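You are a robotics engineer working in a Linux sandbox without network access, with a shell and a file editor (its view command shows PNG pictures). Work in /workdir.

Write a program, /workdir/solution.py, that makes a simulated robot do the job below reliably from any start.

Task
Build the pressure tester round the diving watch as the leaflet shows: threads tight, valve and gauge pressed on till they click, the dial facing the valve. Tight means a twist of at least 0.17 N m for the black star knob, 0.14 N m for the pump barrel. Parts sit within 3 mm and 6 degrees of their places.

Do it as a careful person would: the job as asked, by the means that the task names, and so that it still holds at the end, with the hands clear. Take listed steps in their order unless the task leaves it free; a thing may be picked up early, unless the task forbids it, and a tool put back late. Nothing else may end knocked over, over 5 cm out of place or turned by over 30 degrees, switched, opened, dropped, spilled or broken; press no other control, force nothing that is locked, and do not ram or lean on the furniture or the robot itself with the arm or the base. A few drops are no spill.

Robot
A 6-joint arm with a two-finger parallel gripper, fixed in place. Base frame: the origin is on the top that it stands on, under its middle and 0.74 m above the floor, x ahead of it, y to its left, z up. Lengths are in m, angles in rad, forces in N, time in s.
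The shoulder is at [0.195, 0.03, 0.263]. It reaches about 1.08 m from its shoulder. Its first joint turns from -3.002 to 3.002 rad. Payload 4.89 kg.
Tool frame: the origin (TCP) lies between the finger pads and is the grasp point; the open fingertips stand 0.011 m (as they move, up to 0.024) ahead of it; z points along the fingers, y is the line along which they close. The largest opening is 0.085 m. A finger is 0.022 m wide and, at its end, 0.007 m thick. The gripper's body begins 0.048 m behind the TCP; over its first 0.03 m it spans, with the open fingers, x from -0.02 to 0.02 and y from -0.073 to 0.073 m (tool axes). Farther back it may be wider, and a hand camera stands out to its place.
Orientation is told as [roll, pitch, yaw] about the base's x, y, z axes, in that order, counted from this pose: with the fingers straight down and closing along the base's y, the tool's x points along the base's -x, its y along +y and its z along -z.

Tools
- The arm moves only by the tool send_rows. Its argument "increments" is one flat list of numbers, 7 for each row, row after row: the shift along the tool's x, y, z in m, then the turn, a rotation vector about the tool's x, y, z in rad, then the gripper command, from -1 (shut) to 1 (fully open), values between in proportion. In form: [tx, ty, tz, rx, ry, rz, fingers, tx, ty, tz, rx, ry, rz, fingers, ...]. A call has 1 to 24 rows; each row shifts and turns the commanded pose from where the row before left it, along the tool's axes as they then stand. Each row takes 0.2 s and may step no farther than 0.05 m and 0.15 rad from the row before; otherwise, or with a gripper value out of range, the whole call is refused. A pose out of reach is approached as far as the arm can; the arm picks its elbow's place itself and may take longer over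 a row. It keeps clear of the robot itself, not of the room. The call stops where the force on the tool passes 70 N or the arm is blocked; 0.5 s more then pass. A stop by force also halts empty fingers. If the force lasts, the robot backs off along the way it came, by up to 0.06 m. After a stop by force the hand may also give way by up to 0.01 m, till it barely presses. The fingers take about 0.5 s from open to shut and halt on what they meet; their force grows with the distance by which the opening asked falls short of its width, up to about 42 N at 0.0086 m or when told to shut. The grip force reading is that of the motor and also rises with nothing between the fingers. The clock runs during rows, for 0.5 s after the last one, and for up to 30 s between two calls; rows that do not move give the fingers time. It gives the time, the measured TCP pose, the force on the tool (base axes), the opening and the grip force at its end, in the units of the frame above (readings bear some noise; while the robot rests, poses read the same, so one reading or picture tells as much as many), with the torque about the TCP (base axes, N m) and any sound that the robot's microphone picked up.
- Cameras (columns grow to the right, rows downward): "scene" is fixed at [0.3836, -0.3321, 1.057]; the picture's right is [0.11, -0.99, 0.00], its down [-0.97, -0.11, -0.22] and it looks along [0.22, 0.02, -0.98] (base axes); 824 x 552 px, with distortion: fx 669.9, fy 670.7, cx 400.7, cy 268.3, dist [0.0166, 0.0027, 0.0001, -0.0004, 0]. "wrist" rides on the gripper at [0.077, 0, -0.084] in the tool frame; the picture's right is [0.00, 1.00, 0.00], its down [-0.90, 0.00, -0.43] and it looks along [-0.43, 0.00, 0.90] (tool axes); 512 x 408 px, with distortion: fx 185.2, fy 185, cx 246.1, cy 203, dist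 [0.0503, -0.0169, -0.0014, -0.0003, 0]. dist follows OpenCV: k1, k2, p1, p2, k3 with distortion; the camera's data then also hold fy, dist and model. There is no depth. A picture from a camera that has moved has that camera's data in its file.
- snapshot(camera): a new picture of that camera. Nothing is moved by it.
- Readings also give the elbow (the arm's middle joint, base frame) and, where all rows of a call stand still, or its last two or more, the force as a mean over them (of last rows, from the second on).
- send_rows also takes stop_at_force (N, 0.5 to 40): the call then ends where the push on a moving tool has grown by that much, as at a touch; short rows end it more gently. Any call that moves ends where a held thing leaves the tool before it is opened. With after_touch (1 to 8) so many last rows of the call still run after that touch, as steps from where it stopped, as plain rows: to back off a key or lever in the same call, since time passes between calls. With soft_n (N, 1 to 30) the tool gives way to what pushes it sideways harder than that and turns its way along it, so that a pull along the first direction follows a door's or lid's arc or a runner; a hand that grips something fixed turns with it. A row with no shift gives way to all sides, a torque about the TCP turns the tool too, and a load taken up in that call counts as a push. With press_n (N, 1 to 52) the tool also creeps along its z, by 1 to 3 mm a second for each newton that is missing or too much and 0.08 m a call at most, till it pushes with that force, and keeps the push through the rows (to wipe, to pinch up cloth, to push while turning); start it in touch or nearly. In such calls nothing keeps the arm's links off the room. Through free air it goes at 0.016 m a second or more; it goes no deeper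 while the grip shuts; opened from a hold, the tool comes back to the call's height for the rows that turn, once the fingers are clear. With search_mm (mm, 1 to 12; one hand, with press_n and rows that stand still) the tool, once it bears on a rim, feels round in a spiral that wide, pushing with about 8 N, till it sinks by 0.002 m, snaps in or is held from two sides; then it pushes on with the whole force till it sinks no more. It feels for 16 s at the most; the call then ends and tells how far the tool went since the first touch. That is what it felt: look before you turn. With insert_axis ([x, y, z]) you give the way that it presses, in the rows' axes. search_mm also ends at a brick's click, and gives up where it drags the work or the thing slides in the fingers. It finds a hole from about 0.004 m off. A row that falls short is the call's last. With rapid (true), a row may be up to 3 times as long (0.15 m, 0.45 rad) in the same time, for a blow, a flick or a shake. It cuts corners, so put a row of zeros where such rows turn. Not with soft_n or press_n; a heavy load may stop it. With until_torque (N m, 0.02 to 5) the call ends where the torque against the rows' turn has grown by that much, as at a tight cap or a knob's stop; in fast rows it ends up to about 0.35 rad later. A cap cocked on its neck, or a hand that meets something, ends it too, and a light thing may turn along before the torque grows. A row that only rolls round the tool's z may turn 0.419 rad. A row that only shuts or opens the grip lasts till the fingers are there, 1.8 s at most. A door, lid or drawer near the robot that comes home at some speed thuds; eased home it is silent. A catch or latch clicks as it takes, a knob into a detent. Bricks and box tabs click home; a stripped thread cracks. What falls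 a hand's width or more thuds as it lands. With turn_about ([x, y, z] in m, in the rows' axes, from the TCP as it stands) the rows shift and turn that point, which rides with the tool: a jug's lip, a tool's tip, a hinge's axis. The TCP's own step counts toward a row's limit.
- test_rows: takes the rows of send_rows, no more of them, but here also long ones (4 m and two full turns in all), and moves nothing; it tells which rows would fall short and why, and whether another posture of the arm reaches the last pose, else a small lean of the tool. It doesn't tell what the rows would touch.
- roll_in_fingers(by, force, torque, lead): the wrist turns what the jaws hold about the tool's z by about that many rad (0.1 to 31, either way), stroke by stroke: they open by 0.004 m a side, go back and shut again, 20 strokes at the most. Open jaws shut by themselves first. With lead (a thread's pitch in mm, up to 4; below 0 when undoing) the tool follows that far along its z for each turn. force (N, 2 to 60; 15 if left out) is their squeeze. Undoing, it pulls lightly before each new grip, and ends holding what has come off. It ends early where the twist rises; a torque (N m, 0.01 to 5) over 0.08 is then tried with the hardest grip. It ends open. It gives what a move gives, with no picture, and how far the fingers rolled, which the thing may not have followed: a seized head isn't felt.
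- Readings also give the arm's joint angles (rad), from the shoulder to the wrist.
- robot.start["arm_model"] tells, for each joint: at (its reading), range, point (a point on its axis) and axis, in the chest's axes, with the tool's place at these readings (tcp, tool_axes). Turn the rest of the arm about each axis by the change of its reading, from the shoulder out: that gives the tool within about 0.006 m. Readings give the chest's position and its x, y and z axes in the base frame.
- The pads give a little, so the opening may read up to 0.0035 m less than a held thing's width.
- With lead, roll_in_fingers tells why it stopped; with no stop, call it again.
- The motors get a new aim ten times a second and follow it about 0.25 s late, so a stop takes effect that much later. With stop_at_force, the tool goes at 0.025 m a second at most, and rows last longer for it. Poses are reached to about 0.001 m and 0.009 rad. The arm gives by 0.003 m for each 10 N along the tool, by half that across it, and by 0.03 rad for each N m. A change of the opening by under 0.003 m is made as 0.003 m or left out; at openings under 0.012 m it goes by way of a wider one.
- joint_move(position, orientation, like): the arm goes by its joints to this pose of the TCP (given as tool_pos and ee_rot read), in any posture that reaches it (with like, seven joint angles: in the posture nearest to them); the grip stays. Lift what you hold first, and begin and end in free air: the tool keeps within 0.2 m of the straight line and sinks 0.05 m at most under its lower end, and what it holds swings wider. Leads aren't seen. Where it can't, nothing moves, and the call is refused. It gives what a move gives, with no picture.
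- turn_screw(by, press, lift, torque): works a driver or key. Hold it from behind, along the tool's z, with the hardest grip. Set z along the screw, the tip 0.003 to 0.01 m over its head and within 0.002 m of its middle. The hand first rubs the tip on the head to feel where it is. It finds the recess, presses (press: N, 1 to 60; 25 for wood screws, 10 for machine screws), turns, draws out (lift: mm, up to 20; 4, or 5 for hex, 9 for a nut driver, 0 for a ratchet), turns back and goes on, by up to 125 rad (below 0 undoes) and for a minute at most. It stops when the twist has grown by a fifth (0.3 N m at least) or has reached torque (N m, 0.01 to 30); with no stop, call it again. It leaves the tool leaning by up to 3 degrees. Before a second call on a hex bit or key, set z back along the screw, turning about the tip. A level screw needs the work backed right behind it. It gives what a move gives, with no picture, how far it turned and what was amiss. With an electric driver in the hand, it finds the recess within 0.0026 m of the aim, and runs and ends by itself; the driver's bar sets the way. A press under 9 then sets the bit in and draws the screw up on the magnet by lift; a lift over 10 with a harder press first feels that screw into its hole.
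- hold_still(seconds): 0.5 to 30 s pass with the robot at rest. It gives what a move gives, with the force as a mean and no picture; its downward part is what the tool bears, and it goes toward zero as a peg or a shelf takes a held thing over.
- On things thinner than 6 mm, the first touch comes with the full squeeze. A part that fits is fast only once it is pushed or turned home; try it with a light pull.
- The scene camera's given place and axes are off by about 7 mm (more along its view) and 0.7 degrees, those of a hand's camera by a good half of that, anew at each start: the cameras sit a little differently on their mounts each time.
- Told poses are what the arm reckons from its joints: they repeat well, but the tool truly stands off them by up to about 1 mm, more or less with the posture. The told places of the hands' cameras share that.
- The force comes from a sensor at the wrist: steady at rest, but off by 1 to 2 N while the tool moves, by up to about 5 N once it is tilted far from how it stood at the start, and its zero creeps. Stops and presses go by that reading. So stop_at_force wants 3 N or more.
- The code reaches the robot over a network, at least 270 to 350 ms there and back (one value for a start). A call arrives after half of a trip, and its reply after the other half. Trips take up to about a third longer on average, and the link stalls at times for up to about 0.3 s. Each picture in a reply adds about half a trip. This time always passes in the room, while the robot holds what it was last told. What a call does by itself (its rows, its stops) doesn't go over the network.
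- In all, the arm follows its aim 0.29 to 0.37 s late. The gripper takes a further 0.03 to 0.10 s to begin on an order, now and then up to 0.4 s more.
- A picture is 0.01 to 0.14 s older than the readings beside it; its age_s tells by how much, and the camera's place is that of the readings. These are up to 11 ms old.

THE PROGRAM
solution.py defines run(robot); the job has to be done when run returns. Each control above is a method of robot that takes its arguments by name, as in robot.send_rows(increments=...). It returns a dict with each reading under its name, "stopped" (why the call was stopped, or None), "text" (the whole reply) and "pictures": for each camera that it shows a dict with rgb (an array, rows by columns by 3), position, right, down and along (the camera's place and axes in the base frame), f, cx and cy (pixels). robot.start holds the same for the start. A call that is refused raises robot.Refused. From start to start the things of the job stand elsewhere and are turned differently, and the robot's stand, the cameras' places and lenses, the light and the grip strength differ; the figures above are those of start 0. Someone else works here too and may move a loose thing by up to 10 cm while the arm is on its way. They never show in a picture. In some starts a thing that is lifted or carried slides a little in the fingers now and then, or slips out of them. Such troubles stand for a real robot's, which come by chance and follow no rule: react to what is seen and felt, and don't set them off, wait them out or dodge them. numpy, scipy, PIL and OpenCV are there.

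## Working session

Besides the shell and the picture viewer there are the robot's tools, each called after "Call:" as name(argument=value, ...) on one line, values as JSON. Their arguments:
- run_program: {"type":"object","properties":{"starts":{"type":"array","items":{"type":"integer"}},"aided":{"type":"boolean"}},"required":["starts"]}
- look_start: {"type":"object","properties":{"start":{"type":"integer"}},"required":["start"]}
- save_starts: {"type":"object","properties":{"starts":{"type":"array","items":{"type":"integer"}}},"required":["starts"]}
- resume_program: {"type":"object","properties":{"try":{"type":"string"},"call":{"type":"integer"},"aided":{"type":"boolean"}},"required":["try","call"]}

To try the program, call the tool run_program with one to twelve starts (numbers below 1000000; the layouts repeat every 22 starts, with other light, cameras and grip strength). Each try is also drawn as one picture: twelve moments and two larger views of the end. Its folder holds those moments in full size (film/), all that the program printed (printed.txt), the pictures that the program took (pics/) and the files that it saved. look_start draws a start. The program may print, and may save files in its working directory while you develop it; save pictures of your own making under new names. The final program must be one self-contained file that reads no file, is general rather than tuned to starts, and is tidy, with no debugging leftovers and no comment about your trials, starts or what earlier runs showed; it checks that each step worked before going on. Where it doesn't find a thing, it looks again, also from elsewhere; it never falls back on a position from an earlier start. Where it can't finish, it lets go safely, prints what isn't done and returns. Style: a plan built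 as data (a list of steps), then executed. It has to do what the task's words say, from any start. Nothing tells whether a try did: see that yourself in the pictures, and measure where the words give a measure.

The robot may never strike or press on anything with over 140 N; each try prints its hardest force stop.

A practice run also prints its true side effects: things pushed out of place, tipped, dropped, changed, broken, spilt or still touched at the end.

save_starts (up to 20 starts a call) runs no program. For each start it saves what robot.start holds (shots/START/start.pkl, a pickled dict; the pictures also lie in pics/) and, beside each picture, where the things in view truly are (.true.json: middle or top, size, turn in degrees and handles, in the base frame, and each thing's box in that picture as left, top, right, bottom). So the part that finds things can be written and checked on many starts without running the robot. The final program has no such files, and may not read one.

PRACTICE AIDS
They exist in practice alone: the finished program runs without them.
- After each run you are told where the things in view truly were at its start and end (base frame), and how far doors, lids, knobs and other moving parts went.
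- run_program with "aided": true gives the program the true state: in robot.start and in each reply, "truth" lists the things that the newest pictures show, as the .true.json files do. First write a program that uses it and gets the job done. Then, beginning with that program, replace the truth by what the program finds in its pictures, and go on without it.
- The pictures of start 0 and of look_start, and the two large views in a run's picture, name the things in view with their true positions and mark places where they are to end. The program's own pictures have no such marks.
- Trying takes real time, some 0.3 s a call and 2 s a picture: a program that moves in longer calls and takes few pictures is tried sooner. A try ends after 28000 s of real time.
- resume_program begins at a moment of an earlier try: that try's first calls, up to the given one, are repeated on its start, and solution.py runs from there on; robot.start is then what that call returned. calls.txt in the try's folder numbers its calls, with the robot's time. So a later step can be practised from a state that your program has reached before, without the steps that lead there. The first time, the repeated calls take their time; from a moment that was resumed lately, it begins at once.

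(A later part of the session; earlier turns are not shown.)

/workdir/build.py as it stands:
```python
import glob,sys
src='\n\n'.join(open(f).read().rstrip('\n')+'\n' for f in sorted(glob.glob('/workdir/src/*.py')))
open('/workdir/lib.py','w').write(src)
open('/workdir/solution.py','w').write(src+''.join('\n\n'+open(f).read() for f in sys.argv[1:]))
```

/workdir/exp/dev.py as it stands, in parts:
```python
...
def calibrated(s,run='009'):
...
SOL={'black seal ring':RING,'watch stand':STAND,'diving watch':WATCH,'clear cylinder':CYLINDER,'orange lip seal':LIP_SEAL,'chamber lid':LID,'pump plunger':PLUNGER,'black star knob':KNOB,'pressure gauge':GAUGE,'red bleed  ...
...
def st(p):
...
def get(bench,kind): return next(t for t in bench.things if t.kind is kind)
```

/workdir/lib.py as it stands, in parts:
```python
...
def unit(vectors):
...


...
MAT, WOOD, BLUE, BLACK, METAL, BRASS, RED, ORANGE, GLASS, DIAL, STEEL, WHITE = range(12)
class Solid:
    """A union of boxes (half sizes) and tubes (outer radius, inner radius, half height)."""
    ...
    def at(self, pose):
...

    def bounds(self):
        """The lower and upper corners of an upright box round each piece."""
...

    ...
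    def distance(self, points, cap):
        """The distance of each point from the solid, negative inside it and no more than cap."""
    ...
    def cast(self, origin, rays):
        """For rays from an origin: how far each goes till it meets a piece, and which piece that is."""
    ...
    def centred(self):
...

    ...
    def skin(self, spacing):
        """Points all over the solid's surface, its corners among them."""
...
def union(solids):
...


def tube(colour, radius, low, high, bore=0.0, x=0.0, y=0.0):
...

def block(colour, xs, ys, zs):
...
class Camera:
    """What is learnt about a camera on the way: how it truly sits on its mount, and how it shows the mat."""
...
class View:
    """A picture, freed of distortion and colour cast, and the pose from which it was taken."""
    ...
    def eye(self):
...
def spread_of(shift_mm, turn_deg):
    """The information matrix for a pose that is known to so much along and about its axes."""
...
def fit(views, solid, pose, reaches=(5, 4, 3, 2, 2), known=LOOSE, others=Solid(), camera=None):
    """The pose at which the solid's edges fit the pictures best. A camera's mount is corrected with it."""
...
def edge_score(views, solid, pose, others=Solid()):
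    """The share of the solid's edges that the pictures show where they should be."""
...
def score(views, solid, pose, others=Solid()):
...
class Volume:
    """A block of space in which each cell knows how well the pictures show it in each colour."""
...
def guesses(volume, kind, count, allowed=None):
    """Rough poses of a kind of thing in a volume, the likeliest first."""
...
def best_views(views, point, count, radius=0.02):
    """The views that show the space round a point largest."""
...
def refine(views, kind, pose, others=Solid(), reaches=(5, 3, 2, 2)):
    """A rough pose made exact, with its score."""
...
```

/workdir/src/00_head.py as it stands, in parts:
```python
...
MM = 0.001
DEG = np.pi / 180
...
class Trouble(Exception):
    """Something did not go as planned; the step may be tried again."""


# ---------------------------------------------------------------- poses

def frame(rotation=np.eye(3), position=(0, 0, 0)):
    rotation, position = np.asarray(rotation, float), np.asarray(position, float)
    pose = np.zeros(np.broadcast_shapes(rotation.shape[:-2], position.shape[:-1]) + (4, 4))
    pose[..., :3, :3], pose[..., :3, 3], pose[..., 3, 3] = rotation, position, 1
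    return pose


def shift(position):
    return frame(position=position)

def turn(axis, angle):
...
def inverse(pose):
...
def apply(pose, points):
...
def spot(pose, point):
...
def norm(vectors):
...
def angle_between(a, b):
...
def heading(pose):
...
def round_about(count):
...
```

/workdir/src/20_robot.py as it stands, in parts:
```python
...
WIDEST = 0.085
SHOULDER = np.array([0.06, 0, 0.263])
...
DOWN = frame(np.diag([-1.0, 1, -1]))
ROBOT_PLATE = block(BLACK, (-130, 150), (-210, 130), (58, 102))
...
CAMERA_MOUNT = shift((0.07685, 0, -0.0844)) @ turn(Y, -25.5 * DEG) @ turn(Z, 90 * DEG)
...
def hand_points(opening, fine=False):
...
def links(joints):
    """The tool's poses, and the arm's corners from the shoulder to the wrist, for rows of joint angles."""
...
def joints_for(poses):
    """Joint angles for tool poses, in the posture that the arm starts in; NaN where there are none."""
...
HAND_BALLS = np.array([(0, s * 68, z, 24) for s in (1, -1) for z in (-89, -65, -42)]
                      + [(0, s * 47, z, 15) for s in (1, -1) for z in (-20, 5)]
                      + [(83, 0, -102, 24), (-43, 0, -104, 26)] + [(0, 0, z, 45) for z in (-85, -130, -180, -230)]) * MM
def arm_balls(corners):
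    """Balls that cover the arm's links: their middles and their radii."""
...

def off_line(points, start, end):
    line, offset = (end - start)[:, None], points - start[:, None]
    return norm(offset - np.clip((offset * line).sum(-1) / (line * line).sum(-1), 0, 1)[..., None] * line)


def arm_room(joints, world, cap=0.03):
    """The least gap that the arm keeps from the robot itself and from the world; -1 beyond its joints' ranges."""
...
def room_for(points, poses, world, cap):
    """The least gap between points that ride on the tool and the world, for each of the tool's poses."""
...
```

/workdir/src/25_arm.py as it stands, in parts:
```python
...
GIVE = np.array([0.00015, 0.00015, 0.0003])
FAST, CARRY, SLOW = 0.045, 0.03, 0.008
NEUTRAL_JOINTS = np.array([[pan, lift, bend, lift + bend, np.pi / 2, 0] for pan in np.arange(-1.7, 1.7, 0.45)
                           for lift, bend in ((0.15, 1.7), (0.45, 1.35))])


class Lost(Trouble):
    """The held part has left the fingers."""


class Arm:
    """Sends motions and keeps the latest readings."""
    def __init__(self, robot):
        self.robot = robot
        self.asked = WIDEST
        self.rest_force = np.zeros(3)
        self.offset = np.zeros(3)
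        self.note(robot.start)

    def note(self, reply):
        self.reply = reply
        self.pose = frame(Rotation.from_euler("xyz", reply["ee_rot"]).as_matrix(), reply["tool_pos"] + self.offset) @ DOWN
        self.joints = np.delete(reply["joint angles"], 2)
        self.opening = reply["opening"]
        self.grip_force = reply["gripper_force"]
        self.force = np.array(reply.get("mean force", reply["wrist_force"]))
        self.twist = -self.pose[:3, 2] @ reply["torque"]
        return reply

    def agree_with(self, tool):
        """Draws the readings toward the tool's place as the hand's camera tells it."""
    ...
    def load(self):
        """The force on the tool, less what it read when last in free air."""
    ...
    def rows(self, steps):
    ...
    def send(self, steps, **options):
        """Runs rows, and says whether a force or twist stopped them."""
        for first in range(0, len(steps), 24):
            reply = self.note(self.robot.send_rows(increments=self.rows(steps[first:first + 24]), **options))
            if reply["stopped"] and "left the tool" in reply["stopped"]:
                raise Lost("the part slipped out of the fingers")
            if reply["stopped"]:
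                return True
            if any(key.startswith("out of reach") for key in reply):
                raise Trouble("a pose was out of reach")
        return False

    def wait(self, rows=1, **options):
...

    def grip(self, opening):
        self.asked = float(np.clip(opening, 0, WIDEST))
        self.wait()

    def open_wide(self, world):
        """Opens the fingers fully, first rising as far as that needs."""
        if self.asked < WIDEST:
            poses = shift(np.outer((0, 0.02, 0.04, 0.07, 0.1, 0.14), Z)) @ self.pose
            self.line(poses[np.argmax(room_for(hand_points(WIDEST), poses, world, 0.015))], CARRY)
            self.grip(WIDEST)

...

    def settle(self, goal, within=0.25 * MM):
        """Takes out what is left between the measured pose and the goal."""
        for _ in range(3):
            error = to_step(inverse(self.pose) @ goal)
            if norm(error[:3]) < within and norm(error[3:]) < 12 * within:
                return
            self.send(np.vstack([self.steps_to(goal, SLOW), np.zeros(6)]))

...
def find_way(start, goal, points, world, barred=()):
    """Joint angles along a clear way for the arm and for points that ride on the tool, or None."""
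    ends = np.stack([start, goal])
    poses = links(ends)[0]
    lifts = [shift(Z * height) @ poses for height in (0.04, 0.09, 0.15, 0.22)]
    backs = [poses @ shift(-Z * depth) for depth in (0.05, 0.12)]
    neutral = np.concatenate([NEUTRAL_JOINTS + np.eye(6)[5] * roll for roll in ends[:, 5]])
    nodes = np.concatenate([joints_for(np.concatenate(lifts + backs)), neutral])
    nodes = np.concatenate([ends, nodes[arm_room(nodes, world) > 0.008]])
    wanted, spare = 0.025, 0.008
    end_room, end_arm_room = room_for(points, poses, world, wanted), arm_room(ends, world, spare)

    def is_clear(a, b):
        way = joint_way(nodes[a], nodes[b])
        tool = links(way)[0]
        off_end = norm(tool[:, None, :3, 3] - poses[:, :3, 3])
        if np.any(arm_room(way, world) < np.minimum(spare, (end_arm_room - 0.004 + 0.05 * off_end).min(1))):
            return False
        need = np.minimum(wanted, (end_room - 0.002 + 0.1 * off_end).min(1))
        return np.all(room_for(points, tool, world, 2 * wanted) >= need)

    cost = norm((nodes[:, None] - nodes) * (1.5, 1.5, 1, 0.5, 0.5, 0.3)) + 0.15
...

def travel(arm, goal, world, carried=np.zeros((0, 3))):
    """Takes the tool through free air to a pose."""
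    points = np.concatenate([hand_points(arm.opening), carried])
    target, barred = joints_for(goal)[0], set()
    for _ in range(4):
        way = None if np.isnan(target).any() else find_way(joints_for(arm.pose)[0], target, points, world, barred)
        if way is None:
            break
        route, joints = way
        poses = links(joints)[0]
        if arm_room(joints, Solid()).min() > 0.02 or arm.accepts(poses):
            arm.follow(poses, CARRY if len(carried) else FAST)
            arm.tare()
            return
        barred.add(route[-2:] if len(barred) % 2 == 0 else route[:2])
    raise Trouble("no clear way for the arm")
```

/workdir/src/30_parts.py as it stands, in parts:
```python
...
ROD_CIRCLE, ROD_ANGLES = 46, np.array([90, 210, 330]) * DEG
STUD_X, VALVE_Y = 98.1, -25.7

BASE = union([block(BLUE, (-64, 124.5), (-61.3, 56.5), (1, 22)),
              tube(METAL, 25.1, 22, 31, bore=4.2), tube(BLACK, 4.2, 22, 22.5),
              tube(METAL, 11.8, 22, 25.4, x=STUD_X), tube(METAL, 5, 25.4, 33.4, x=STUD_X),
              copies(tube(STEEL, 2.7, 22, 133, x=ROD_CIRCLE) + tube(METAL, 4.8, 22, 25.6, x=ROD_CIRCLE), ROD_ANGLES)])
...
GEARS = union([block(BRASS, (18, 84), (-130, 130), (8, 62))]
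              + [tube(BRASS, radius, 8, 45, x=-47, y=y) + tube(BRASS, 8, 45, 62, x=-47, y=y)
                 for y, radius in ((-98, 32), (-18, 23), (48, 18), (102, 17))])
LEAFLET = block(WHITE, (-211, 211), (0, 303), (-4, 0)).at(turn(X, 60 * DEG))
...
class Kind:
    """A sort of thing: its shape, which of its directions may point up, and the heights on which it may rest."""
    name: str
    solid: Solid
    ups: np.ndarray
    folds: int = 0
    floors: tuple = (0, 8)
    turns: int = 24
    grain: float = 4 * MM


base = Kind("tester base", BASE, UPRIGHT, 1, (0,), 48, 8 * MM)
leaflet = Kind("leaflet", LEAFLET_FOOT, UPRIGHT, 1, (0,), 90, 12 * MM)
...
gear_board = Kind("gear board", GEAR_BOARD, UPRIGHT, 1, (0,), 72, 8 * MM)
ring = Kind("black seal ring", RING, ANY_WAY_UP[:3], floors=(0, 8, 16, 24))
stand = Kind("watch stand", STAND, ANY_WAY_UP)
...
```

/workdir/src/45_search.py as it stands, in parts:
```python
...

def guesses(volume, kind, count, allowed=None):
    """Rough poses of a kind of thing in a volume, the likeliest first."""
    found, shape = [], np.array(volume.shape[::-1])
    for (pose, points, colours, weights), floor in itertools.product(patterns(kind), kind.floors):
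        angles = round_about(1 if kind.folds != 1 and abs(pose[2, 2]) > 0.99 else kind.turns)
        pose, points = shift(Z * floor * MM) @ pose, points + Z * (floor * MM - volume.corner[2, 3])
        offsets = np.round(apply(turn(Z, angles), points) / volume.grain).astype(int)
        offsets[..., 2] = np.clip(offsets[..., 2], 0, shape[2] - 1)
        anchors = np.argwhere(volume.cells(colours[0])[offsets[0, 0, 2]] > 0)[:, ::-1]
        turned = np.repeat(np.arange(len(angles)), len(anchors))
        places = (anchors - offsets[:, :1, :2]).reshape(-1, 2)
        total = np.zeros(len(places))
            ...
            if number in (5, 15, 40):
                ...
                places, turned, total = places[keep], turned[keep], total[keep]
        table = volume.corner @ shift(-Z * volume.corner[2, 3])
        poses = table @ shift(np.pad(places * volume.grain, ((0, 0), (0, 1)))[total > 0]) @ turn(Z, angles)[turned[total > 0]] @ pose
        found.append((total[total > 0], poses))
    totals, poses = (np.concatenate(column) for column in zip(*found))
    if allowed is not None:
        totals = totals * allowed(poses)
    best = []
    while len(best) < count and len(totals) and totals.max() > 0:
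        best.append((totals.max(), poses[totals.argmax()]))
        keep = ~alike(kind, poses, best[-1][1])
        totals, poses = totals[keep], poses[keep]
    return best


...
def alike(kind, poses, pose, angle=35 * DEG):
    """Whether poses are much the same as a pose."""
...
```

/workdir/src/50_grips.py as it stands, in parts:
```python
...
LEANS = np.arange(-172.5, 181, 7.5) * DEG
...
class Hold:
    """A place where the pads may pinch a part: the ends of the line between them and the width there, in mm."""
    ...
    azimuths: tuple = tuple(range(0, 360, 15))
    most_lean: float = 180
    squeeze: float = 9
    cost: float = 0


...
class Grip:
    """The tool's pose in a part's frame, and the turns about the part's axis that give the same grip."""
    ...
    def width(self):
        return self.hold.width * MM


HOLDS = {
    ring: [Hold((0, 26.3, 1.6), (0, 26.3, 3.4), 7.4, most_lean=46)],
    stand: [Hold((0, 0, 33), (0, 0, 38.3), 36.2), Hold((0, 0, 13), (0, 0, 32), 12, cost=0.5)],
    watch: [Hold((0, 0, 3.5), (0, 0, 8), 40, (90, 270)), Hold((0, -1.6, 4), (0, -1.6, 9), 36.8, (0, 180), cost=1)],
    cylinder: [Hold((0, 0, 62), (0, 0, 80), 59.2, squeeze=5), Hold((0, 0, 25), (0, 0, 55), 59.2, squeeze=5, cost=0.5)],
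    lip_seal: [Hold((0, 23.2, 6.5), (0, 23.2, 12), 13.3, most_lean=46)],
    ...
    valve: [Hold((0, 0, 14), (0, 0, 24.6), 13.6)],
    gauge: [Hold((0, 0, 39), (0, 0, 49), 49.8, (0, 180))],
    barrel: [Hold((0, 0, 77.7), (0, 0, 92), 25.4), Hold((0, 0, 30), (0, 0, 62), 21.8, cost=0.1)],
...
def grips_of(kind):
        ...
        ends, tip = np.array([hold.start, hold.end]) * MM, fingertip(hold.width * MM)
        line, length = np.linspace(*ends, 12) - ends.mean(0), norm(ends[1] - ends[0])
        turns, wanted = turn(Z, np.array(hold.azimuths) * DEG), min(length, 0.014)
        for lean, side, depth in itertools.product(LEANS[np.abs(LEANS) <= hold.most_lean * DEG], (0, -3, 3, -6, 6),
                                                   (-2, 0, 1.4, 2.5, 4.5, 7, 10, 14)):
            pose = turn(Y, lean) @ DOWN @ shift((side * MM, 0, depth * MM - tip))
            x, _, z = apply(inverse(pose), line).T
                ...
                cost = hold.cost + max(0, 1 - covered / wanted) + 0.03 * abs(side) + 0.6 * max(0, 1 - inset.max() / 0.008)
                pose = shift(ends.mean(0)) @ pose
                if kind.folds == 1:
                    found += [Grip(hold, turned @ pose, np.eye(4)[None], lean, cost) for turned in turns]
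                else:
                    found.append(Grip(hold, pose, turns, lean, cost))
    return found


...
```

```bash
cd /workdir && cp -r src src_v1 && python3 - <<'E'
import re
def sub(f,a,b,n=1):
    s=open(f).read(); assert s.count(a)>=1,(f,a); open(f,'w').write(s.replace(a,b) if n==0 else s.replace(a,b,n))
f='src/25_arm.py'
sub(f,'''        self.offset = np.zeros(3)
        self.note(robot.start)
''','''        self.offset = np.zeros(3)
        self.clicks = 0
        self.carry()
        self.note(robot.start)

    def carry(self, solid=Solid(), in_hand=np.eye(4)):
        """Notes what rides in the fingers."""
        self.held = solid.at(in_hand)
        self.carried = apply(in_hand, solid.skin(8 * MM)) if len(solid) else np.zeros((0, 3))

    def points(self, fine=False):
        return np.concatenate([hand_points(self.opening, fine), self.carried])
''')
sub(f,'''        self.twist = -self.pose[:3, 2] @ reply["torque"]
        return reply''','''        self.twist = -self.pose[:3, 2] @ reply["torque"]
        self.clicks += "click" in reply["text"]
        return reply''')
sub(f,'''            reply = self.note(self.robot.send_rows(increments=self.rows(steps[first:first + 24]), **options))
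            if reply["stopped"] and "left the tool" in reply["stopped"]:
''','''            try:
                reply = self.note(self.robot.send_rows(increments=self.rows(steps[first:first + 24]), **options))
            except self.robot.Refused as refusal:
                raise Trouble(f"a move was refused: {refusal}")
            if reply["stopped"] and "left the tool" in reply["stopped"]:
''')
sub(f,'''    def grip(self, opening):
        self.asked = float(np.clip(opening, 0, WIDEST))
        self.wait()
''','''    def grip(self, opening, steps=np.zeros((0, 6)), **options):
        """Opens or shuts the fingers, and then runs rows."""
        self.asked = float(np.clip(opening, 0, WIDEST))
        return self.send(np.vstack([np.zeros(6), steps]), **options)
''')
sub(f,'''        """Opens the fingers fully, first rising as far as that needs."""
        if self.asked < WIDEST:''','''        """Opens the empty fingers fully, first rising as far as that needs."""
        if self.asked < WIDEST and not len(self.held):''')
sub(f,'''    def settle(self''','''    def push(self, force):
        """Pushes straight down with about that force, allowing for the way in which the arm gives."""
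        return self.line(self.pose @ shift(GIVE * (self.pose[:3, :3].T @ (-Z * force))), 0.002)

    def settle(self''')
sub(f,'''FAST, CARRY, SLOW = 0.045, 0.03, 0.008
''','''FAST, CARRY, SLOW = 0.045, 0.03, 0.008
ABOVE_ALL = 0.105
''')
sub(f,'''    """Joint angles along a clear way for the arm and for points that ride on the tool, or None."""''',
'''    """A clear way for the arm and for points that ride on the tool, or None. Between its ends it keeps above all parts."""''')
sub(f,'''arm_room(ends, world, spare)

''','''arm_room(ends, world, spare)
    end_height = apply(poses, points)[..., 2].min(1)

''')
sub(f,'''        if np.any(arm_room(way, world) < np.minimum''','''        aside = norm(tool[:, None, :2, 3] - poses[:, :2, 3])
        if np.any(apply(tool, points)[..., 2].min(1) < np.minimum(ABOVE_ALL, (end_height + aside).min(1) - 0.04)):
            return False
        if np.any(arm_room(way, world) < np.minimum''')
sub(f,'''def travel(arm, goal, world, carried=np.zeros((0, 3))):
    """Takes the tool through free air to a pose."""
    points = np.concatenate([hand_points(arm.opening), carried])
''','''def travel(arm, goal, world):
    """Takes the tool through free air to a pose."""
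''')
sub(f,'target, points, world, barred)','target, arm.points(), world, barred)')
sub(f,'CARRY if len(carried) else FAST','CARRY if len(arm.held) else FAST')

f='src/20_robot.py'
sub(f,'''def off_line(''','''def arm_shape(joints):
    """A rough solid round the arm and the hand."""
    poses, corners = links(joints)
    middles, radii = arm_balls(corners)
    balls = zip(np.vstack([middles[0], apply(poses[0], HAND_BALLS[:, :3])]), np.append(radii, HAND_BALLS[:, 3]) / MM)
    return union(tube(BLACK, radius, -0.8 * radius, 0.8 * radius).at(shift(middle)) for middle, radius in balls)


def off_line(''')

f='src/50_grips.py'
sub(f,'''    most_lean: float = 180
''','''    most_slant: float = 90
''')
sub(f,'most_lean=46','most_slant=46',0)
sub(f,'''gauge: [Hold((0, 0, 39), (0, 0, 49), 49.8, (0, 180))],''','''gauge: [Hold((0, -9, 43.9), (0, 9, 43.9), 49.8, (90, 270))],''')
sub(f,'''        line, length = np.linspace(*ends, 12) - ends.mean(0), norm(ends[1] - ends[0])
        turns, wanted = turn(Z, np.array(hold.azimuths) * DEG), min(length, 0.014)
        for lean, side, depth in itertools.product(LEANS[np.abs(LEANS) <= hold.most_lean * DEG], (0, -3, 3, -6, 6),
                                                   (-2, 0, 1.4, 2.5, 4.5, 7, 10, 14)):
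''','''        turns, length = turn(Z, np.array(hold.azimuths) * DEG), norm(ends[1] - ends[0])
        line, wanted = apply(inverse(turns[0]), np.linspace(*ends, 12) - ends.mean(0)), min(length, 0.014)
        leans = LEANS[np.abs(np.sin(LEANS)) <= np.sin(hold.most_slant * DEG) + 1e-6]
        for lean, side, depth in itertools.product(leans, (0, -3, 3, -6, 6), (-2, 0, 1.4, 2.5, 4.5, 7, 10, 14)):
''')
sub(f,'''                pose = shift(ends.mean(0)) @ pose
                if kind.folds == 1:
                    found += [Grip(hold, turned @ pose, np.eye(4)[None], lean, cost) for turned in turns]
                else:
                    found.append(Grip(hold, pose, turns, lean, cost))''','''                middle = shift(ends.mean(0))
                if kind.folds == 1:
                    found += [Grip(hold, middle @ turned @ pose, np.eye(4)[None], lean, cost) for turned in turns]
                else:
                    found.append(Grip(hold, middle @ pose, turns, lean, cost))''')
sub(f,'''        return self.hold.width * MM

''','''        return self.hold.width * MM

    @property
    def is_square(self):
        """Whether the tool's axis is that of the part, so that a roll of the wrist screws it."""
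        return abs(self.lean) < DEG and norm(self.pose[:2, 3]) < MM

''')
f='src/30_parts.py'
sub(f,'floors: tuple = (0, 8)','floors: tuple = (0, 8, 22)')
E
cat > src/55_bench.py <<'E'
# ---------------------------------------------------------------- the bench and what lies on it
# The bench's frame stands at the middle of the leaflet's foot; its y points to the wall.

TABLE = block(MAT, (-2000, 2000), (-2000, 2000), (-50, 0))
LEAFLET_AND_PROP = union([LEAFLET, block(WHITE, (-211, 211), (0, 303), (-60, 0)).at(turn(X, 60 * DEG)),
                          block(WHITE, (-211, 211), (90, 200), (0, 150))])
SURROUNDINGS = union([block(WHITE, (-2000, 2000), (205, 300), (0, 1500)),
                      block(WHITE, (470, 2000), (-10, 205), (0, 270)), block(WHITE, (-2000, -540), (-10, 205), (0, 270)),
                      block(WHITE, (600, 2000), (-570, 0), (0, 120))])
UNSEEN_ROOM = union([tube(WHITE, 3000, 0, 190, bore=200), tube(WHITE, 3000, 0, 265, bore=250)])
UNSEEN_PARTS = tube(WHITE, 3000, 0, ABOVE_ALL / MM)
WORK_AREA = (-0.5, -0.53, 0.002), (0.44, 0.13, 0.115)
BOARD_AREAS = {seal_board: (-0.224, -0.18), pump_board: (0.224, -0.18), knob_board: (0, -0.115), gear_board: (0.464, -0.18)}
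PARTS = (ring, stand, watch, cylinder, lip_seal, lid, knob, knob, knob, valve, gauge, barrel, plunger)

GOOD, SURE = 0.45, 0.55
ON_THE_TABLE = spread_of((5, 5, 0.3), (0.05, 0.05, 2))
AS_RECKONED = spread_of(1, 0.3)
AS_SEATED = spread_of(0.2, 0.15)


@dataclass(eq=False)
class Thing:
    """A thing on the bench, its pose None while unknown. Once it is built in, seat is its pose on the tester's base."""
    kind: Kind
    pose: np.ndarray = None
    seat: np.ndarray = None
    missed_at: list = field(default_factory=list)

    @property
    def solid(self):
        return self.kind.solid.at(self.pose)

    @property
    def centre(self):
        return centre(self.kind, self.pose)


def best_of(results):
    return max(results, key=lambda result: result[0], default=(-1, None))


def solids_of(things):
    return union(thing.solid for thing in things if thing.pose is not None)


class Bench:
    """Where everything is, and the looking that finds it out."""

    def __init__(self, robot, arm):
        self.robot, self.arm = robot, arm
        self.camera = Camera()
        self.base, self.gears = Thing(base), Solid()
        self.boards = [Thing(kind) for kind in BOARD_AREAS]
        self.parts = [Thing(kind) for kind in PARTS]
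        self.frame, self.room = None, Solid()
        self.held = None
        self.surveys = 0

    def solids(self, *without):
        return solids_of(thing for thing in [self.base] + self.boards + self.parts if thing not in without)

    def world(self, *without):
        return TABLE + self.room + self.gears + self.solids(*without)

    def built(self):
        return [thing for thing in self.parts if thing.seat is not None]

    def loose(self):
        return [thing for thing in self.parts if thing.seat is None and thing is not self.held]

    def tester(self):
        return union([BASE] + [thing.kind.solid.at(thing.seat) for thing in self.built()])

    def place_base(self, pose):
        self.base.pose = shift(pose[:3, 3] * (1, 1, 0)) @ turn(Z, heading(pose))
        for thing in self.built():
            thing.pose = self.base.pose @ thing.seat

    def build_in(self, thing, pose):
        thing.pose, thing.seat = pose, inverse(self.base.pose) @ pose

    def free_spots(self, thing, near):
        """Poses on the bare mat, well apart from each other and from all things, within easy reach."""
        grid = np.stack(np.meshgrid(np.arange(-0.4, 0.4, 0.02), np.arange(-0.45, -0.08, 0.02), [0.004]), -1).reshape(-1, 3)
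        points = apply(self.frame, grid)
        room = (ROBOT_PLATE + self.room + self.gears + self.solids(thing)).distance(points, 0.12)
        costs = 0.1 / np.maximum(room, 1e-3) + 20 * (norm(points - SHOULDER * X) - 0.55) ** 2 + norm(points - near)
        spots = []
        for _ in range(3):
            spots.append(shift(points[np.argmin(costs)] * (1, 1, 0)))
            costs[norm(points - spots[-1][:3, 3]) < 0.08] = np.inf
        return spots

    # ------------------------------------------------------------ taking pictures

    def snapshot(self):
        picture = self.robot.snapshot(camera="wrist")["pictures"]["wrist"]
        view = View(picture, self.camera, opening=self.arm.opening, held=self.arm.held)
        view.tool = view.told @ inverse(CAMERA_MOUNT)
        self.arm.agree_with(view.tool)
        return view

    def views_of(self, point, radius, subject=None, unseen=Solid()):
        """Yields close views of the space round a point, from ever new sides."""
        arm, world, others = self.arm, self.world() + unseen, self.solids(subject)
        arm.open_wide(world)
        options = itertools.product(round_about(12), np.array([0, 20, -20, 40]) * DEG, (0.05, 0.08, 0.12, 0.17, 0.23))
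        yaw, lean, away = np.array(list(options)).T
        poses = shift(point) @ turn(Z, yaw) @ turn(Y, lean) @ DOWN @ shift(np.outer(away + radius, (0.2, 0, -1)) - 0.025 * X)
        joints = joints_for(poses)
        usable = arm_room(joints, world) > 0.012
        usable[usable] = room_for(arm.points(), poses[usable], world, 0.03) > 0.018
        poses, joints, eyes = poses[usable], joints[usable], (poses[usable] @ CAMERA_MOUNT)[:, :3, 3]
        probes = point + 0.7 * radius * np.vstack([Z, X, -X, Y, -Y])
        depth = others[others.colours != GLASS].cast(eyes[:, None], probes - eyes[:, None])[0]
        costs = 8 * away[usable] + 0.5 * np.abs(lean[usable]) + 2 * np.mean(depth < 1 - radius / norm(eyes - point)[:, None], 1)
        for _ in range(min(len(costs), 12)):
            best = np.argmin(costs + 0.15 * norm((joints - arm.joints) * (3, 3, 3, 1, 1, 0.7)))
            costs[best] = np.inf
            try:
                travel(arm, poses[best], world)
            except NoWay:
                continue
            yield self.snapshot()
            costs += 3 * np.maximum(0, 1 - angle_between(eyes - point, eyes[best] - point) / (50 * DEG))

    def look_at(self, point, count, radius, subject=None, unseen=Solid()):
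        return list(itertools.islice(self.views_of(point, radius, subject, unseen), count))

    # ------------------------------------------------------------ the tester, the leaflet and the boards

    def spot_base(self):
        """The base's rough pose, from the fixed camera. If the arm hides it, the arm swings aside."""
        for swing_by in (0, 0.5, -1):
            if swing_by:
                raised = self.arm.pose @ shift(-Z * max(0, 0.36 - self.arm.pose[2, 3]))
                travel(self.arm, turn(Z, swing_by) @ raised, TABLE + UNSEEN_PARTS)
            view = View(self.robot.snapshot(camera="scene")["pictures"]["scene"], Camera())
            hidden = arm_shape(self.arm.joints)
            volume = Volume([view], np.eye(4), (-0.3, -1.2, 0.002), (1.3, 1, 0.04), base.grain, hidden)
            quality, pose = best_of(refine([view], base, pose, hidden) for _, pose in guesses(volume, base, 4))
            if quality > GOOD:
                return pose
        raise Trouble("the tester's base was not found")

    def find_base(self, reach):
        """Finds the base within reach of its supposed place, and corrects the hand camera's mount on it."""
        point, height = self.base.centre, self.tester().bounds()[1][:, 2].max() / MM
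        unseen = UNSEEN_PARTS + tube(WHITE, reach / MM + 100, 0, height).at(shift(point * (1, 1, 0)))
        views = self.look_at(spot(self.base.pose, Z * 0.06), 5, 0.05, self.base, unseen)
        volume = Volume(views, shift(point * (1, 1, 0)), (-0.3, -0.3, 0.002), (0.3, 0.3, 0.04), base.grain)
        poses = [pose for _, pose in guesses(volume, base, 4)] + [self.base.pose]
        quality, pose = best_of(refine(views, base, pose, reaches=(10, 8, 6, 4, 3)) for pose in poses)
        self.calibrate(views, pose)
        if score(views, self.tester(), self.base.pose) < GOOD:
            raise Trouble("the tester's base was not found")
        return views

    def calibrate(self, views, pose):
        for reaches in ((8, 6, 4, 3), (3, 2, 2)):
            pose = fit(views, self.tester(), pose, reaches, ON_THE_TABLE, camera=self.camera)
        self.place_base(pose)

    def find_leaflet(self, views):
        """The leaflet stands behind the base, on the side of the wooden boards, and faces it."""
        middle = self.base.pose[:3, 3]
        volume = Volume(views, shift(middle), (-0.7, -0.7, 0.006), (0.7, 0.7, 0.1), leaflet.grain)

        def faces_base(poses):
            x, y, _ = spot(inverse(poses), middle).T
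            return (np.abs(x) < 0.15) & (np.abs(y + 0.26) < 0.13)

        return best_of(refine(views, leaflet, pose, reaches=(12, 8, 5, 3, 2)) for _, pose in guesses(volume, leaflet, 5, faces_base))

    def find_boards(self, views):
        volume = Volume(views, self.frame, (-0.58, -0.55, 0.008), (0.68, 0.09, 0.008), 0.008)
        for board in self.boards:
            def in_its_area(poses):
                local = inverse(self.frame) @ poses
                return (norm(local[:, :2, 3] - BOARD_AREAS[board.kind]) < 0.14) & (local[:, 0, 0] > 0.6)

            poses = [pose for _, pose in guesses(volume, board.kind, 4, in_its_area)]
            quality, pose = best_of(refine(views, board.kind, pose, reaches=(8, 5, 3, 2)) for pose in poses)
            board.pose, board.quality = pose, quality
            if board.kind is gear_board:
                self.gears = GEARS.at(self.frame @ shift(BOARD_AREAS[gear_board] + (0,)) if pose is None else pose)

    def get_bearings(self):
        """Finds the base, the leaflet and with it the bench's frame, and then all the rest."""
        self.place_base(self.spot_base())
        self.room = UNSEEN_ROOM.at(self.base.pose)
        views = self.find_base(0.04)
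        for _ in range(3):
            quality, self.frame = self.find_leaflet(views)
            self.leaflet_quality = quality
            if quality > 0.4:
                self.room = (LEAFLET_AND_PROP + SURROUNDINGS).at(self.frame)
                return self.survey(views)
            views += self.look_at(spot(self.base.pose, Z * 0.1), 4, 0.15)
        raise Trouble("the leaflet was not found")

    def sight(self, host, view):
        """Renews the tester's place from a picture, and returns the pose in which that shows one of its parts."""
        tester, around = self.tester(), self.solids(self.base, *self.built())
        pose = fit([view], tester, self.base.pose, (4, 3, 2, 2), AS_RECKONED, around)
        self.sight_quality = edge_score([view], tester, pose, around)
        if self.sight_quality < 0.25:
            raise Moved("the tester is not where it was")
        self.place_base(pose)
        if host is self.base:
            return pose
        others = self.solids(host).at(pose @ inverse(self.base.pose))
        return fit([view], host.kind.solid, pose @ host.seat, (2, 2), AS_SEATED, others)

    # ------------------------------------------------------------ the loose parts

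    def survey(self, views=()):
        """Looks over the whole bench, from other places each time, and finds the boards and the loose parts."""
        views, offset = list(views), 0.04 * np.sin(2 * self.surveys)
        self.surveys += 1
        columns = [[(x + offset, y + offset / 2, 0) for y in (-0.39, -0.22, -0.06)[::(-1) ** number]]
                   for number, x in enumerate(np.linspace(-0.35, 0.33, 5))]
        for point in apply(self.frame, np.concatenate(columns)):
            views += self.look_at(point, 1, 0.09, unseen=UNSEEN_PARTS)
        self.calibrate(views, self.base.pose)
        self.find_boards(views)
        for thing in self.loose():
            thing.pose = None
        doubts = self.find_parts(views)
        for thing in self.loose():
            for point in doubts.get(thing.kind, [])[:3]:
                if thing.pose is None:
                    closer = self.look_at(point, 2, 0.09, unseen=UNSEEN_PARTS)
                    quality, pose = self.search(closer + best_views(views, point, 2), thing, point, 0.025)
                    thing.pose = pose if quality > GOOD else None
        return views

    def is_vacant(self, kind, pose):
        taken = solids_of([self.base] + self.parts)
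        return np.mean(taken.distance(apply(pose, kind.solid.skin(8 * MM)), 0.005) < 0.001) < 0.3

    def find_parts(self, views):
        """Finds loose parts, the plainest first. Returns the likeliest places of those that stay in doubt."""
        tried, doubts = {kind: [] for kind in PARTS}, {}
        for least in (0.65, SURE, SURE, 0.5):
            masked = LEAFLET.at(self.frame) + self.gears + solids_of(self.parts)
            volume, others, results = Volume(views, self.frame, *WORK_AREA, 4 * MM, masked), self.solids(), []
            for kind in dict.fromkeys(thing.kind for thing in self.loose() if thing.pose is None):
                barred = np.array([point for quality, point in tried[kind] if quality < 0.4]).reshape(-1, 3)
                missed = [point for thing in self.parts if thing.kind is kind for point in thing.missed_at]

                def allowed(poses):
                    centres = centre(kind, poses)
                    is_new = np.all(norm((centres[:, None] - barred)[..., :2]) > 0.006, 1)
                    return is_new & ((masked + self.base.solid).distance(centres, 0.01) > 0.001)

                for _, pose in guesses(volume, kind, 6 * PARTS.count(kind), allowed):
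                    quality, exact = refine(best_views(views, centre(kind, pose), 4), kind, pose, others)
                    quality -= 0.1 * sum(norm(point - centre(kind, exact)) < 0.02 for point in missed)
                    tried[kind].append((quality, centre(kind, pose)))
                    results.append((quality, kind, exact))
            for quality, kind, pose in sorted(results, key=lambda result: -result[0]):
                thing = next((thing for thing in self.loose() if thing.kind is kind and thing.pose is None), None)
                if thing and quality > least and self.is_vacant(kind, pose):
                    thing.pose, thing.quality = pose, quality
        for kind, places in tried.items():
            for _, point in sorted(places, key=lambda place: -place[0]):
                known = doubts.setdefault(kind, []) + [thing.centre for thing in self.parts if thing.pose is not None]
                if all(norm((point - other)[:2]) > 0.02 for other in known):
                    doubts[kind].append(point)
        return doubts

    def search(self, views, thing, point, reach):
        """The best score and pose for a part within reach of a point."""
        kind, others = thing.kind, self.solids(thing)
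        half = reach + kind.solid.centred.extent + 0.015
        top = 2 * kind.solid.centred.extent + 0.025
        volume = Volume(views, shift(point * (1, 1, 0)), (-half, -half, 0.001), (half, half, top), 0.75 * kind.grain)

        def allowed(poses):
            centres = centre(kind, poses)
            return (norm((centres - point)[:, :2]) < reach) & (others.distance(centres, 0.01) > 0)

        poses = [pose for _, pose in guesses(volume, kind, 8, allowed)] + [thing.pose] * (thing.pose is not None)
        return best_of(refine(best_views(views, centre(kind, pose), 4), kind, pose, others) for pose in poses)

    def locate(self, thing):
        """Takes a close look at a loose part, and returns the views. If it is gone, the bench is surveyed anew."""
        for _ in range(3):
            if thing.pose is None:
                self.survey()
            if thing.pose is not None:
                point, views = thing.centre, []
                for view in self.views_of(point, thing.kind.solid.centred.extent / 2, thing):
                    views.append(view)
                    if len(views) == 3 or len(views) == 1 and self.search(views, thing, point, 0.02)[0] < 0.3:
                        break
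                quality, pose = self.search(views, thing, point, 0.02)
                thing.quality = quality
                if quality > GOOD:
                    thing.pose = pose
                    return views
                thing.pose = None
                thing.missed_at.append(point)
        raise Trouble(f"the {thing.kind.name} was not found")
E
python3 - <<'E'
def sub(f,a,b,n=1):
    s=open(f).read(); assert s.count(a)>=1,(f,a); open(f,'w').write(s.replace(a,b,n))
f='/workdir/src/25_arm.py'
sub(f,'''class Lost(Trouble):
    """The held part has left the fingers."""


''','')
sub(f,'raise Trouble("no clear way for the arm")','raise NoWay("no clear way for the arm")')
sub('/workdir/src/00_head.py','''may be tried again."""
''','''may be tried again."""


class Lost(Trouble):
    """The held part has left the fingers."""


class Moved(Trouble):
    """The tester is not where it was."""


class NoWay(Trouble):
    """The arm cannot get to a pose."""
''')
E
python3 build.py && cat > exp/t22.py <<'E'
from dev import *
class FakeArm: pass
for s in map(int,sys.argv[1:]):
    d=calibrated(s); V=d['V']; b=Bench(None,None); b.camera=d['cam']; b.place_base(d['base']); R=pickle.load(open('exp/fixed.pkl','rb'))[s]
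    t=time.time(); q,L=b.find_leaflet(V[:5]); print(s,'leaflet',round(q,2),st(inverse(R['leaflet'])@L),end=' '); b.frame=L
    b.find_boards(V); print([round(x.quality,2) for x in b.boards],round(time.time()-t))
    TT={}
    for l in d['log']:
        for n in SOL:
            x=[t for t in l['truth'] if t['name']==n]
            if len(x)>=len(TT.get(n,[])): TT[n]=x
    doubts=b.find_parts(V); o=''
    for p in b.parts:
        C=np.array([x['centre'] for x in TT[p.kind.name]]); n=p.kind.name.split()[-1]
        o+= f' {n}:{p.quality*100:.0f}/{norm(C-p.centre).min()/MM:.0f}' if p.pose is not None else f' {n}:MISSING{[round(norm(C-x).min()/MM) for x in doubts[p.kind][:3]]}'
    print('  ',o,round(time.time()-t))
E
(python3 exp/t22.py 0 1 2 3 4 5 > /tmp/a.txt 2>&1 &  python3 exp/t22.py 6 7 8 9 10 > /tmp/b.txt 2>&1; wait); cat /tmp/a.txt /tmp/b.txt
```

```text
0 leaflet 0.58 [ -85.4 -597.7   -4.6] [  0.1  -0.  179.8] [np.float64(0.14), np.float64(0.45), np.float64(0.11), -1] 3
    ring:76/2 stand:69/1 watch:MISSING[417] cylinder:63/1 seal:81/1 lid:67/1 knob:79/1 knob:79/1 knob:MISSING[286, 138, 131] valve:61/1 gauge:76/1 barrel:74/1 plunger:52/1 67
1 leaflet 0.6 [ 0.2  1.1 -1. ] [-0.  -0.   0.1] [np.float64(0.72), np.float64(0.62), np.float64(0.61), np.float64(0.68)] 5
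    ring:77/2 stand:81/2 watch:MISSING[341] cylinder:64/1 seal:84/1 lid:67/2 knob:78/1 knob:78/1 knob:76/1 valve:50/1 gauge:76/2 barrel:81/2 plunger:MISSING[3, 59, 38] 35
2 leaflet 0.63 [ 0.5  2.3 -1.4] [ 0.  -0.1 -0.1] [np.float64(0.77), np.float64(0.66), np.float64(0.5), np.float64(0.71)] 5
    ring:71/1 stand:75/2 watch:MISSING[350] cylinder:MISSING[20, 16, 475] seal:83/0 lid:72/2 knob:71/2 knob:65/1 knob:67/1 valve:55/26 gauge:65/2 barrel:73/1 plunger:MISSING[72, 4, 41] 47
3 leaflet 0.52 [ 0.4  1.3 -1.2] [ 0.  -0.1  0.1] [np.float64(0.69), np.float64(0.74), np.float64(0.64), np.float64(0.72)] 6
    ring:73/1 stand:71/1 watch:MISSING[336] cylinder:MISSING[9, 19, 520] seal:81/2 lid:70/2 knob:80/1 knob:78/1 knob:75/2 valve:69/3 gauge:78/2 barrel:74/2 plunger:60/2 42
4 leaflet 0.57 [-50.    1.7  -0.9] [ 0.  -0.1  0.1] [np.float64(0.67), np.float64(0.66), np.float64(0.62), np.float64(0.7)] 7
    ring:72/2 stand:57/2 watch:MISSING[125] cylinder:MISSING[403, 420, 405] seal:75/1 lid:70/1 knob:80/1 knob:76/1 knob:72/1 valve:65/2 gauge:75/1 barrel:74/1 plunger:MISSING[5, 35, 76] 49
5 leaflet 0.63 [ 0.3  1.  -0.9] [-0.  -0.   0.1] [np.float64(0.75), np.float64(0.7), np.float64(0.81), np.float64(0.77)] 8
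    ring:75/2 stand:72/2 watch:MISSING[178] cylinder:53/5 seal:76/1 lid:70/2 knob:78/2 knob:77/2 knob:76/1 valve:75/2 gauge:82/1 barrel:82/1 plunger:MISSING[8, 483, 464] 51
6 leaflet 0.56 [-119.4 -580.2   -3.1] [  -0.2   -0.  -179.8] [-1, np.float64(0.18), np.float64(0.4), -1] 3
    ring:81/1 stand:74/1 watch:MISSING[172] cylinder:MISSING[9, 524, 18] seal:86/1 lid:68/2 knob:76/1 knob:68/1 knob:64/2 valve:MISSING[299, 315, 375] gauge:76/2 barrel:83/2 plunger:MISSING[1, 499, 873] 68
7 leaflet 0.64 [ 0.2  1.3 -1.1] [ 0.  -0.   0.1] [np.float64(0.7), np.float64(0.67), np.float64(0.78), np.float64(0.74)] 5
    ring:83/2 stand:88/2 watch:MISSING[217] cylinder:MISSING[19, 473, 503] seal:84/1 lid:70/2 knob:79/1 knob:79/2 knob:78/2 valve:71/2 gauge:81/2 barrel:79/1 plunger:MISSING[14, 41, 507] 39
8 leaflet 0.63 [ 0.2  1.  -0.9] [ 0.  -0.1 -0. ] [np.float64(0.69), np.float64(0.71), np.float64(0.75), np.float64(0.72)] 5
    ring:82/2 stand:74/1 watch:MISSING[400] cylinder:MISSING[5, 438, 458] seal:85/1 lid:66/2 knob:85/1 knob:77/2 knob:65/1 valve:77/1 gauge:65/2 barrel:83/1 plunger:53/3 43
9 leaflet 0.59 [ 0.2  1.1 -0.9] [0.  0.  0.1] [np.float64(0.75), np.float64(0.66), np.float64(0.79), np.float64(0.77)] 5
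    ring:82/1 stand:79/1 watch:MISSING[322] cylinder:MISSING[8, 23, 512] seal:77/1 lid:63/2 knob:81/2 knob:81/1 knob:78/1 valve:74/1 gauge:75/1 barrel:79/1 plunger:63/2 39
10 leaflet 0.5 [56.1  3.2 -2.8] [-0.   0.1  0.1] [np.float64(0.74), np.float64(0.74), np.float64(0.75), np.float64(0.77)] 8
    ring:81/1 stand:81/1 watch:MISSING[171] cylinder:70/1 seal:84/1 lid:71/1 knob:79/1 knob:74/1 knob:67/2 valve:71/1 gauge:75/1 barrel:82/1 plunger:52/2 67
```

```bash
cd /workdir && python3 - <<'E'
def sub(f,a,b,n=1):
    s=open(f).read(); assert s.count(a)>=1,(f,a); open(f,'w').write(s.replace(a,b,n))
f='src/55_bench.py'
sub(f,'''leaflet.grain)

        def faces_base(poses):
            x, y, _ = spot(inverse(poses), middle).T
            return (np.abs(x) < 0.15) & (np.abs(y + 0.26) < 0.13)

        return best_of(refine(views, leaflet, pose, reaches=(12, 8, 5, 3, 2)) for _, pose in guesses(volume, leaflet, 5, faces_base))
''','''leaflet.grain)
        wood = volume.places(WOOD) - middle
        behind = unit(wood[norm(wood) < 0.3].sum(0))

        def faces_base(poses):
            x, y, _ = spot(inverse(poses), middle).T
            return (np.abs(x) < 0.15) & (np.abs(y + 0.26) < 0.13) & (poses[:, :3, 1] @ behind > 0.1)

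        poses = [pose @ shift(X * x) for _, pose in guesses(volume, leaflet, 2, faces_base) for x in (-0.05, 0, 0.05)]
        return best_of(refine(views, leaflet, pose, reaches=(12, 8, 5, 3, 2)) for pose in poses)
''')
sub(f,'''        for least in (0.65, SURE, SURE, 0.5):
            masked = LEAFLET.at(self.frame) + self.gears + solids_of(self.parts)
''','''        for least, plate in ((0.65, 1), (SURE, 1), (SURE, 1), (0.5, 0)):
            masked = LEAFLET.at(self.frame) + self.gears + solids_of(self.parts) + self.base.solid[1 - plate:]
''')
sub(f,'''                def allowed(poses):
                    centres = centre(kind, poses)
                    is_new = np.all(norm((centres[:, None] - barred)[..., :2]) > 0.006, 1)
                    return is_new & ((masked + self.base.solid).distance(centres, 0.01) > 0.001)

                for _, pose in guesses(volume, kind, 6 * PARTS.count(kind), allowed):
''','''                def is_new(centres):
                    return np.all(norm((centres[:, None] - barred)[..., :2]) > 0.006, 1)

                for pose in self.candidates(volume, kind, 4 * PARTS.count(kind), masked + self.base.solid, is_new):
''')
sub(f,'''    def find_parts(self, views):''','''    def candidates(self, volume, kind, count, taken, wanted):
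        """Rough poses for a part whose centre lies where it is wanted: the likeliest of all, and of the upright ones."""
        def is_possible(poses, floor):
            centres = centre(kind, poses)
            on_plate = BASE[:1].at(self.base.pose).distance(centres * (1, 1, 0) + Z * 0.01, 0.01) < 0
            return wanted(centres) & (taken.distance(centres, 0.01) > 0.001) & (on_plate == (floor == PLATE_TOP))

        totals, poses = matches(volume, kind, is_possible)
        is_upright = poses[:, 2, 2] > 0.9
        return likeliest(kind, totals, poses, count) + likeliest(kind, totals[is_upright], poses[is_upright], 2)

    def find_parts(self, views):''')
sub(f,'''
        def allowed(poses):
            centres = centre(kind, poses)
            return (norm((centres - point)[:, :2]) < reach) & (others.distance(centres, 0.01) > 0)

        poses = [pose for _, pose in guesses(volume, kind, 8, allowed)] + [thing.pose] * (thing.pose is not None)
''','''        poses = self.candidates(volume, kind, 6, others, lambda centres: norm((centres - point)[:, :2]) < reach)
        poses += [thing.pose] * (thing.pose is not None)
''')
s=open(f).read()
s=s.replace('for _, pose in guesses(','for pose in guesses(').replace('[pose for pose in guesses(volume, base, 4)] + [','guesses(volume, base, 4) + [').replace('poses = [pose for pose in guesses(volume, board.kind, 4, in_its_area)]','poses = guesses(volume, board.kind, 4, in_its_area)')
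s=s.replace('def faces_base(poses)','def faces_base(poses, _)').replace('def in_its_area(poses)','def in_its_area(poses, _)').replace('thing, point, 0.02)','thing, point, 0.03)')
open(f,'w').write(s)
f='src/45_search.py'
sub(f,'''def guesses(volume, kind, count, allowed=None):
    """Rough poses of a kind of thing in a volume, the likeliest first."""''','''def matches(volume, kind, allowed):
    """All rough poses in which a kind of thing suits the colours in a volume, and how well."""''')
sub(f,'''        found.append((total[total > 0], poses))
    totals, poses = (np.concatenate(column) for column in zip(*found))
    if allowed is not None:
        totals = totals * allowed(poses)
    best = []
    while len(best) < count and len(totals) and totals.max() > 0:
        best.append((totals.max(), poses[totals.argmax()]))
        keep = ~alike(kind, poses, best[-1][1])
        totals, poses = totals[keep], poses[keep]
    return best
''','''        keep = allowed(poses, floor) if allowed else slice(None)
        found.append((total[total > 0][keep], poses[keep]))
    return [np.concatenate(column) for column in zip(*found)]


def likeliest(kind, totals, poses, count):
    """The best of the poses that differ from each other."""
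    best = []
    while len(best) < count and len(totals):
        best.append(poses[totals.argmax()])
        keep = ~alike(kind, poses, best[-1])
        totals, poses = totals[keep], poses[keep]
    return best


def guesses(volume, kind, count, allowed=None):
    return likeliest(kind, *matches(volume, kind, allowed), count)
''')
sub(f,'''        table = volume.corner @ shift(-Z * volume.corner[2, 3])
        poses = table @ shift(np.pad(places * volume.grain, ((0, 0), (0, 1)))[total > 0]) @ turn(Z, angles)[turned[total > 0]] @ pose
''','''        best = np.argsort(-total)[:3000]
        table = volume.corner @ shift(-Z * volume.corner[2, 3])
        poses = table @ shift(np.pad(places[best] * volume.grain, ((0, 0), (0, 1)))) @ turn(Z, angles)[turned[best]] @ pose
''')
sub(f,'total[total > 0][keep]','total[best][keep]')
f='src/30_parts.py'
sub(f,'floors: tuple = (0, 8, 22)','floors: tuple = (0, 8, PLATE_TOP)')
sub(f,'floors=(0, 8, 16, 24)','floors=(0, 8, 16, PLATE_TOP, 24)')
sub(f,'STUD_X, VALVE_Y = 98.1, -25.7','PLATE_TOP, STUD_X, VALVE_Y = 22, 98.1, -25.7')
E
python3 build.py; export OMP_NUM_THREADS=1 OPENBLAS_NUM_THREADS=1; (python3 exp/t22.py 0 1 2 3 4 5 > /tmp/a.txt 2>&1 &  python3 exp/t22.py 6 7 8 9 10 > /tmp/b.txt 2>&1; wait); cat /tmp/a.txt /tmp/b.txt | sed 's/np.float64//g'
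```

```text
Traceback (most recent call last):
  File "/workdir/exp/t22.py", line 5, in <module>
    t=time.time(); q,L=b.find_leaflet(V[:5]); print(s,'leaflet',round(q,2),st(inverse(R['leaflet'])@L),end=' '); b.frame=L
                                                                              ~~~~~~~~~~~~~~~~~~~~~^~
ValueError: matmul: Input operand 1 does not have enough dimensions (has 0, gufunc core with signature (n?,k),(k,m?)->(n?,m?) requires 1)
6 leaflet 0.5 [ 0.9  3.5 -1.8] [0.  0.  0.4] [(0.66), (0.75), (0.73), (0.73)] 5
    ring:81/1 stand:75/0 watch:75/2 cylinder:58/1 seal:86/1 lid:68/2 knob:76/1 knob:68/2 knob:64/2 valve:68/2 gauge:76/2 barrel:83/2 plunger:MISSING[8, 212, 87] 32
7 leaflet 0.64 [ 0.2  1.3 -1.1] [ 0.  -0.   0.1] [(0.7), (0.67), (0.78), (0.74)] 6
    ring:83/2 stand:88/2 watch:57/4 cylinder:MISSING[9, 19, 493] seal:84/1 lid:70/2 knob:80/1 knob:79/2 knob:78/2 valve:71/2 gauge:82/2 barrel:79/1 plunger:MISSING[14, 41, 181] 33
8 leaflet 0.64 [ 0.2  1.  -0.9] [ 0.  -0.1  0. ] [(0.69), (0.71), (0.75), (0.72)] 5
    ring:82/2 stand:74/1 watch:58/2 cylinder:MISSING[12, 15, 439] seal:84/1 lid:66/2 knob:85/1 knob:76/2 knob:65/1 valve:77/1 gauge:65/2 barrel:83/1 plunger:53/3 35
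9 leaflet 0.59 [ 0.2  1.1 -0.9] [0.  0.  0.1] [(0.75), (0.66), (0.79), -1] 5
    ring:82/1 stand:79/1 watch:64/2 cylinder:56/2 seal:77/1 lid:61/2 knob:81/1 knob:80/1 knob:79/1 valve:74/1 gauge:75/1 barrel:79/1 plunger:63/2 27
10 leaflet 0.67 [-0.4  1.5 -1.3] [-0.  0.  0.] [(0.74), (0.74), (0.75), (0.77)] 6
    ring:81/1 stand:81/1 watch:72/2 cylinder:70/1 seal:84/1 lid:71/1 knob:79/1 knob:74/1 knob:68/2 valve:71/1 gauge:74/1 barrel:82/1 plunger:52/2 31
```

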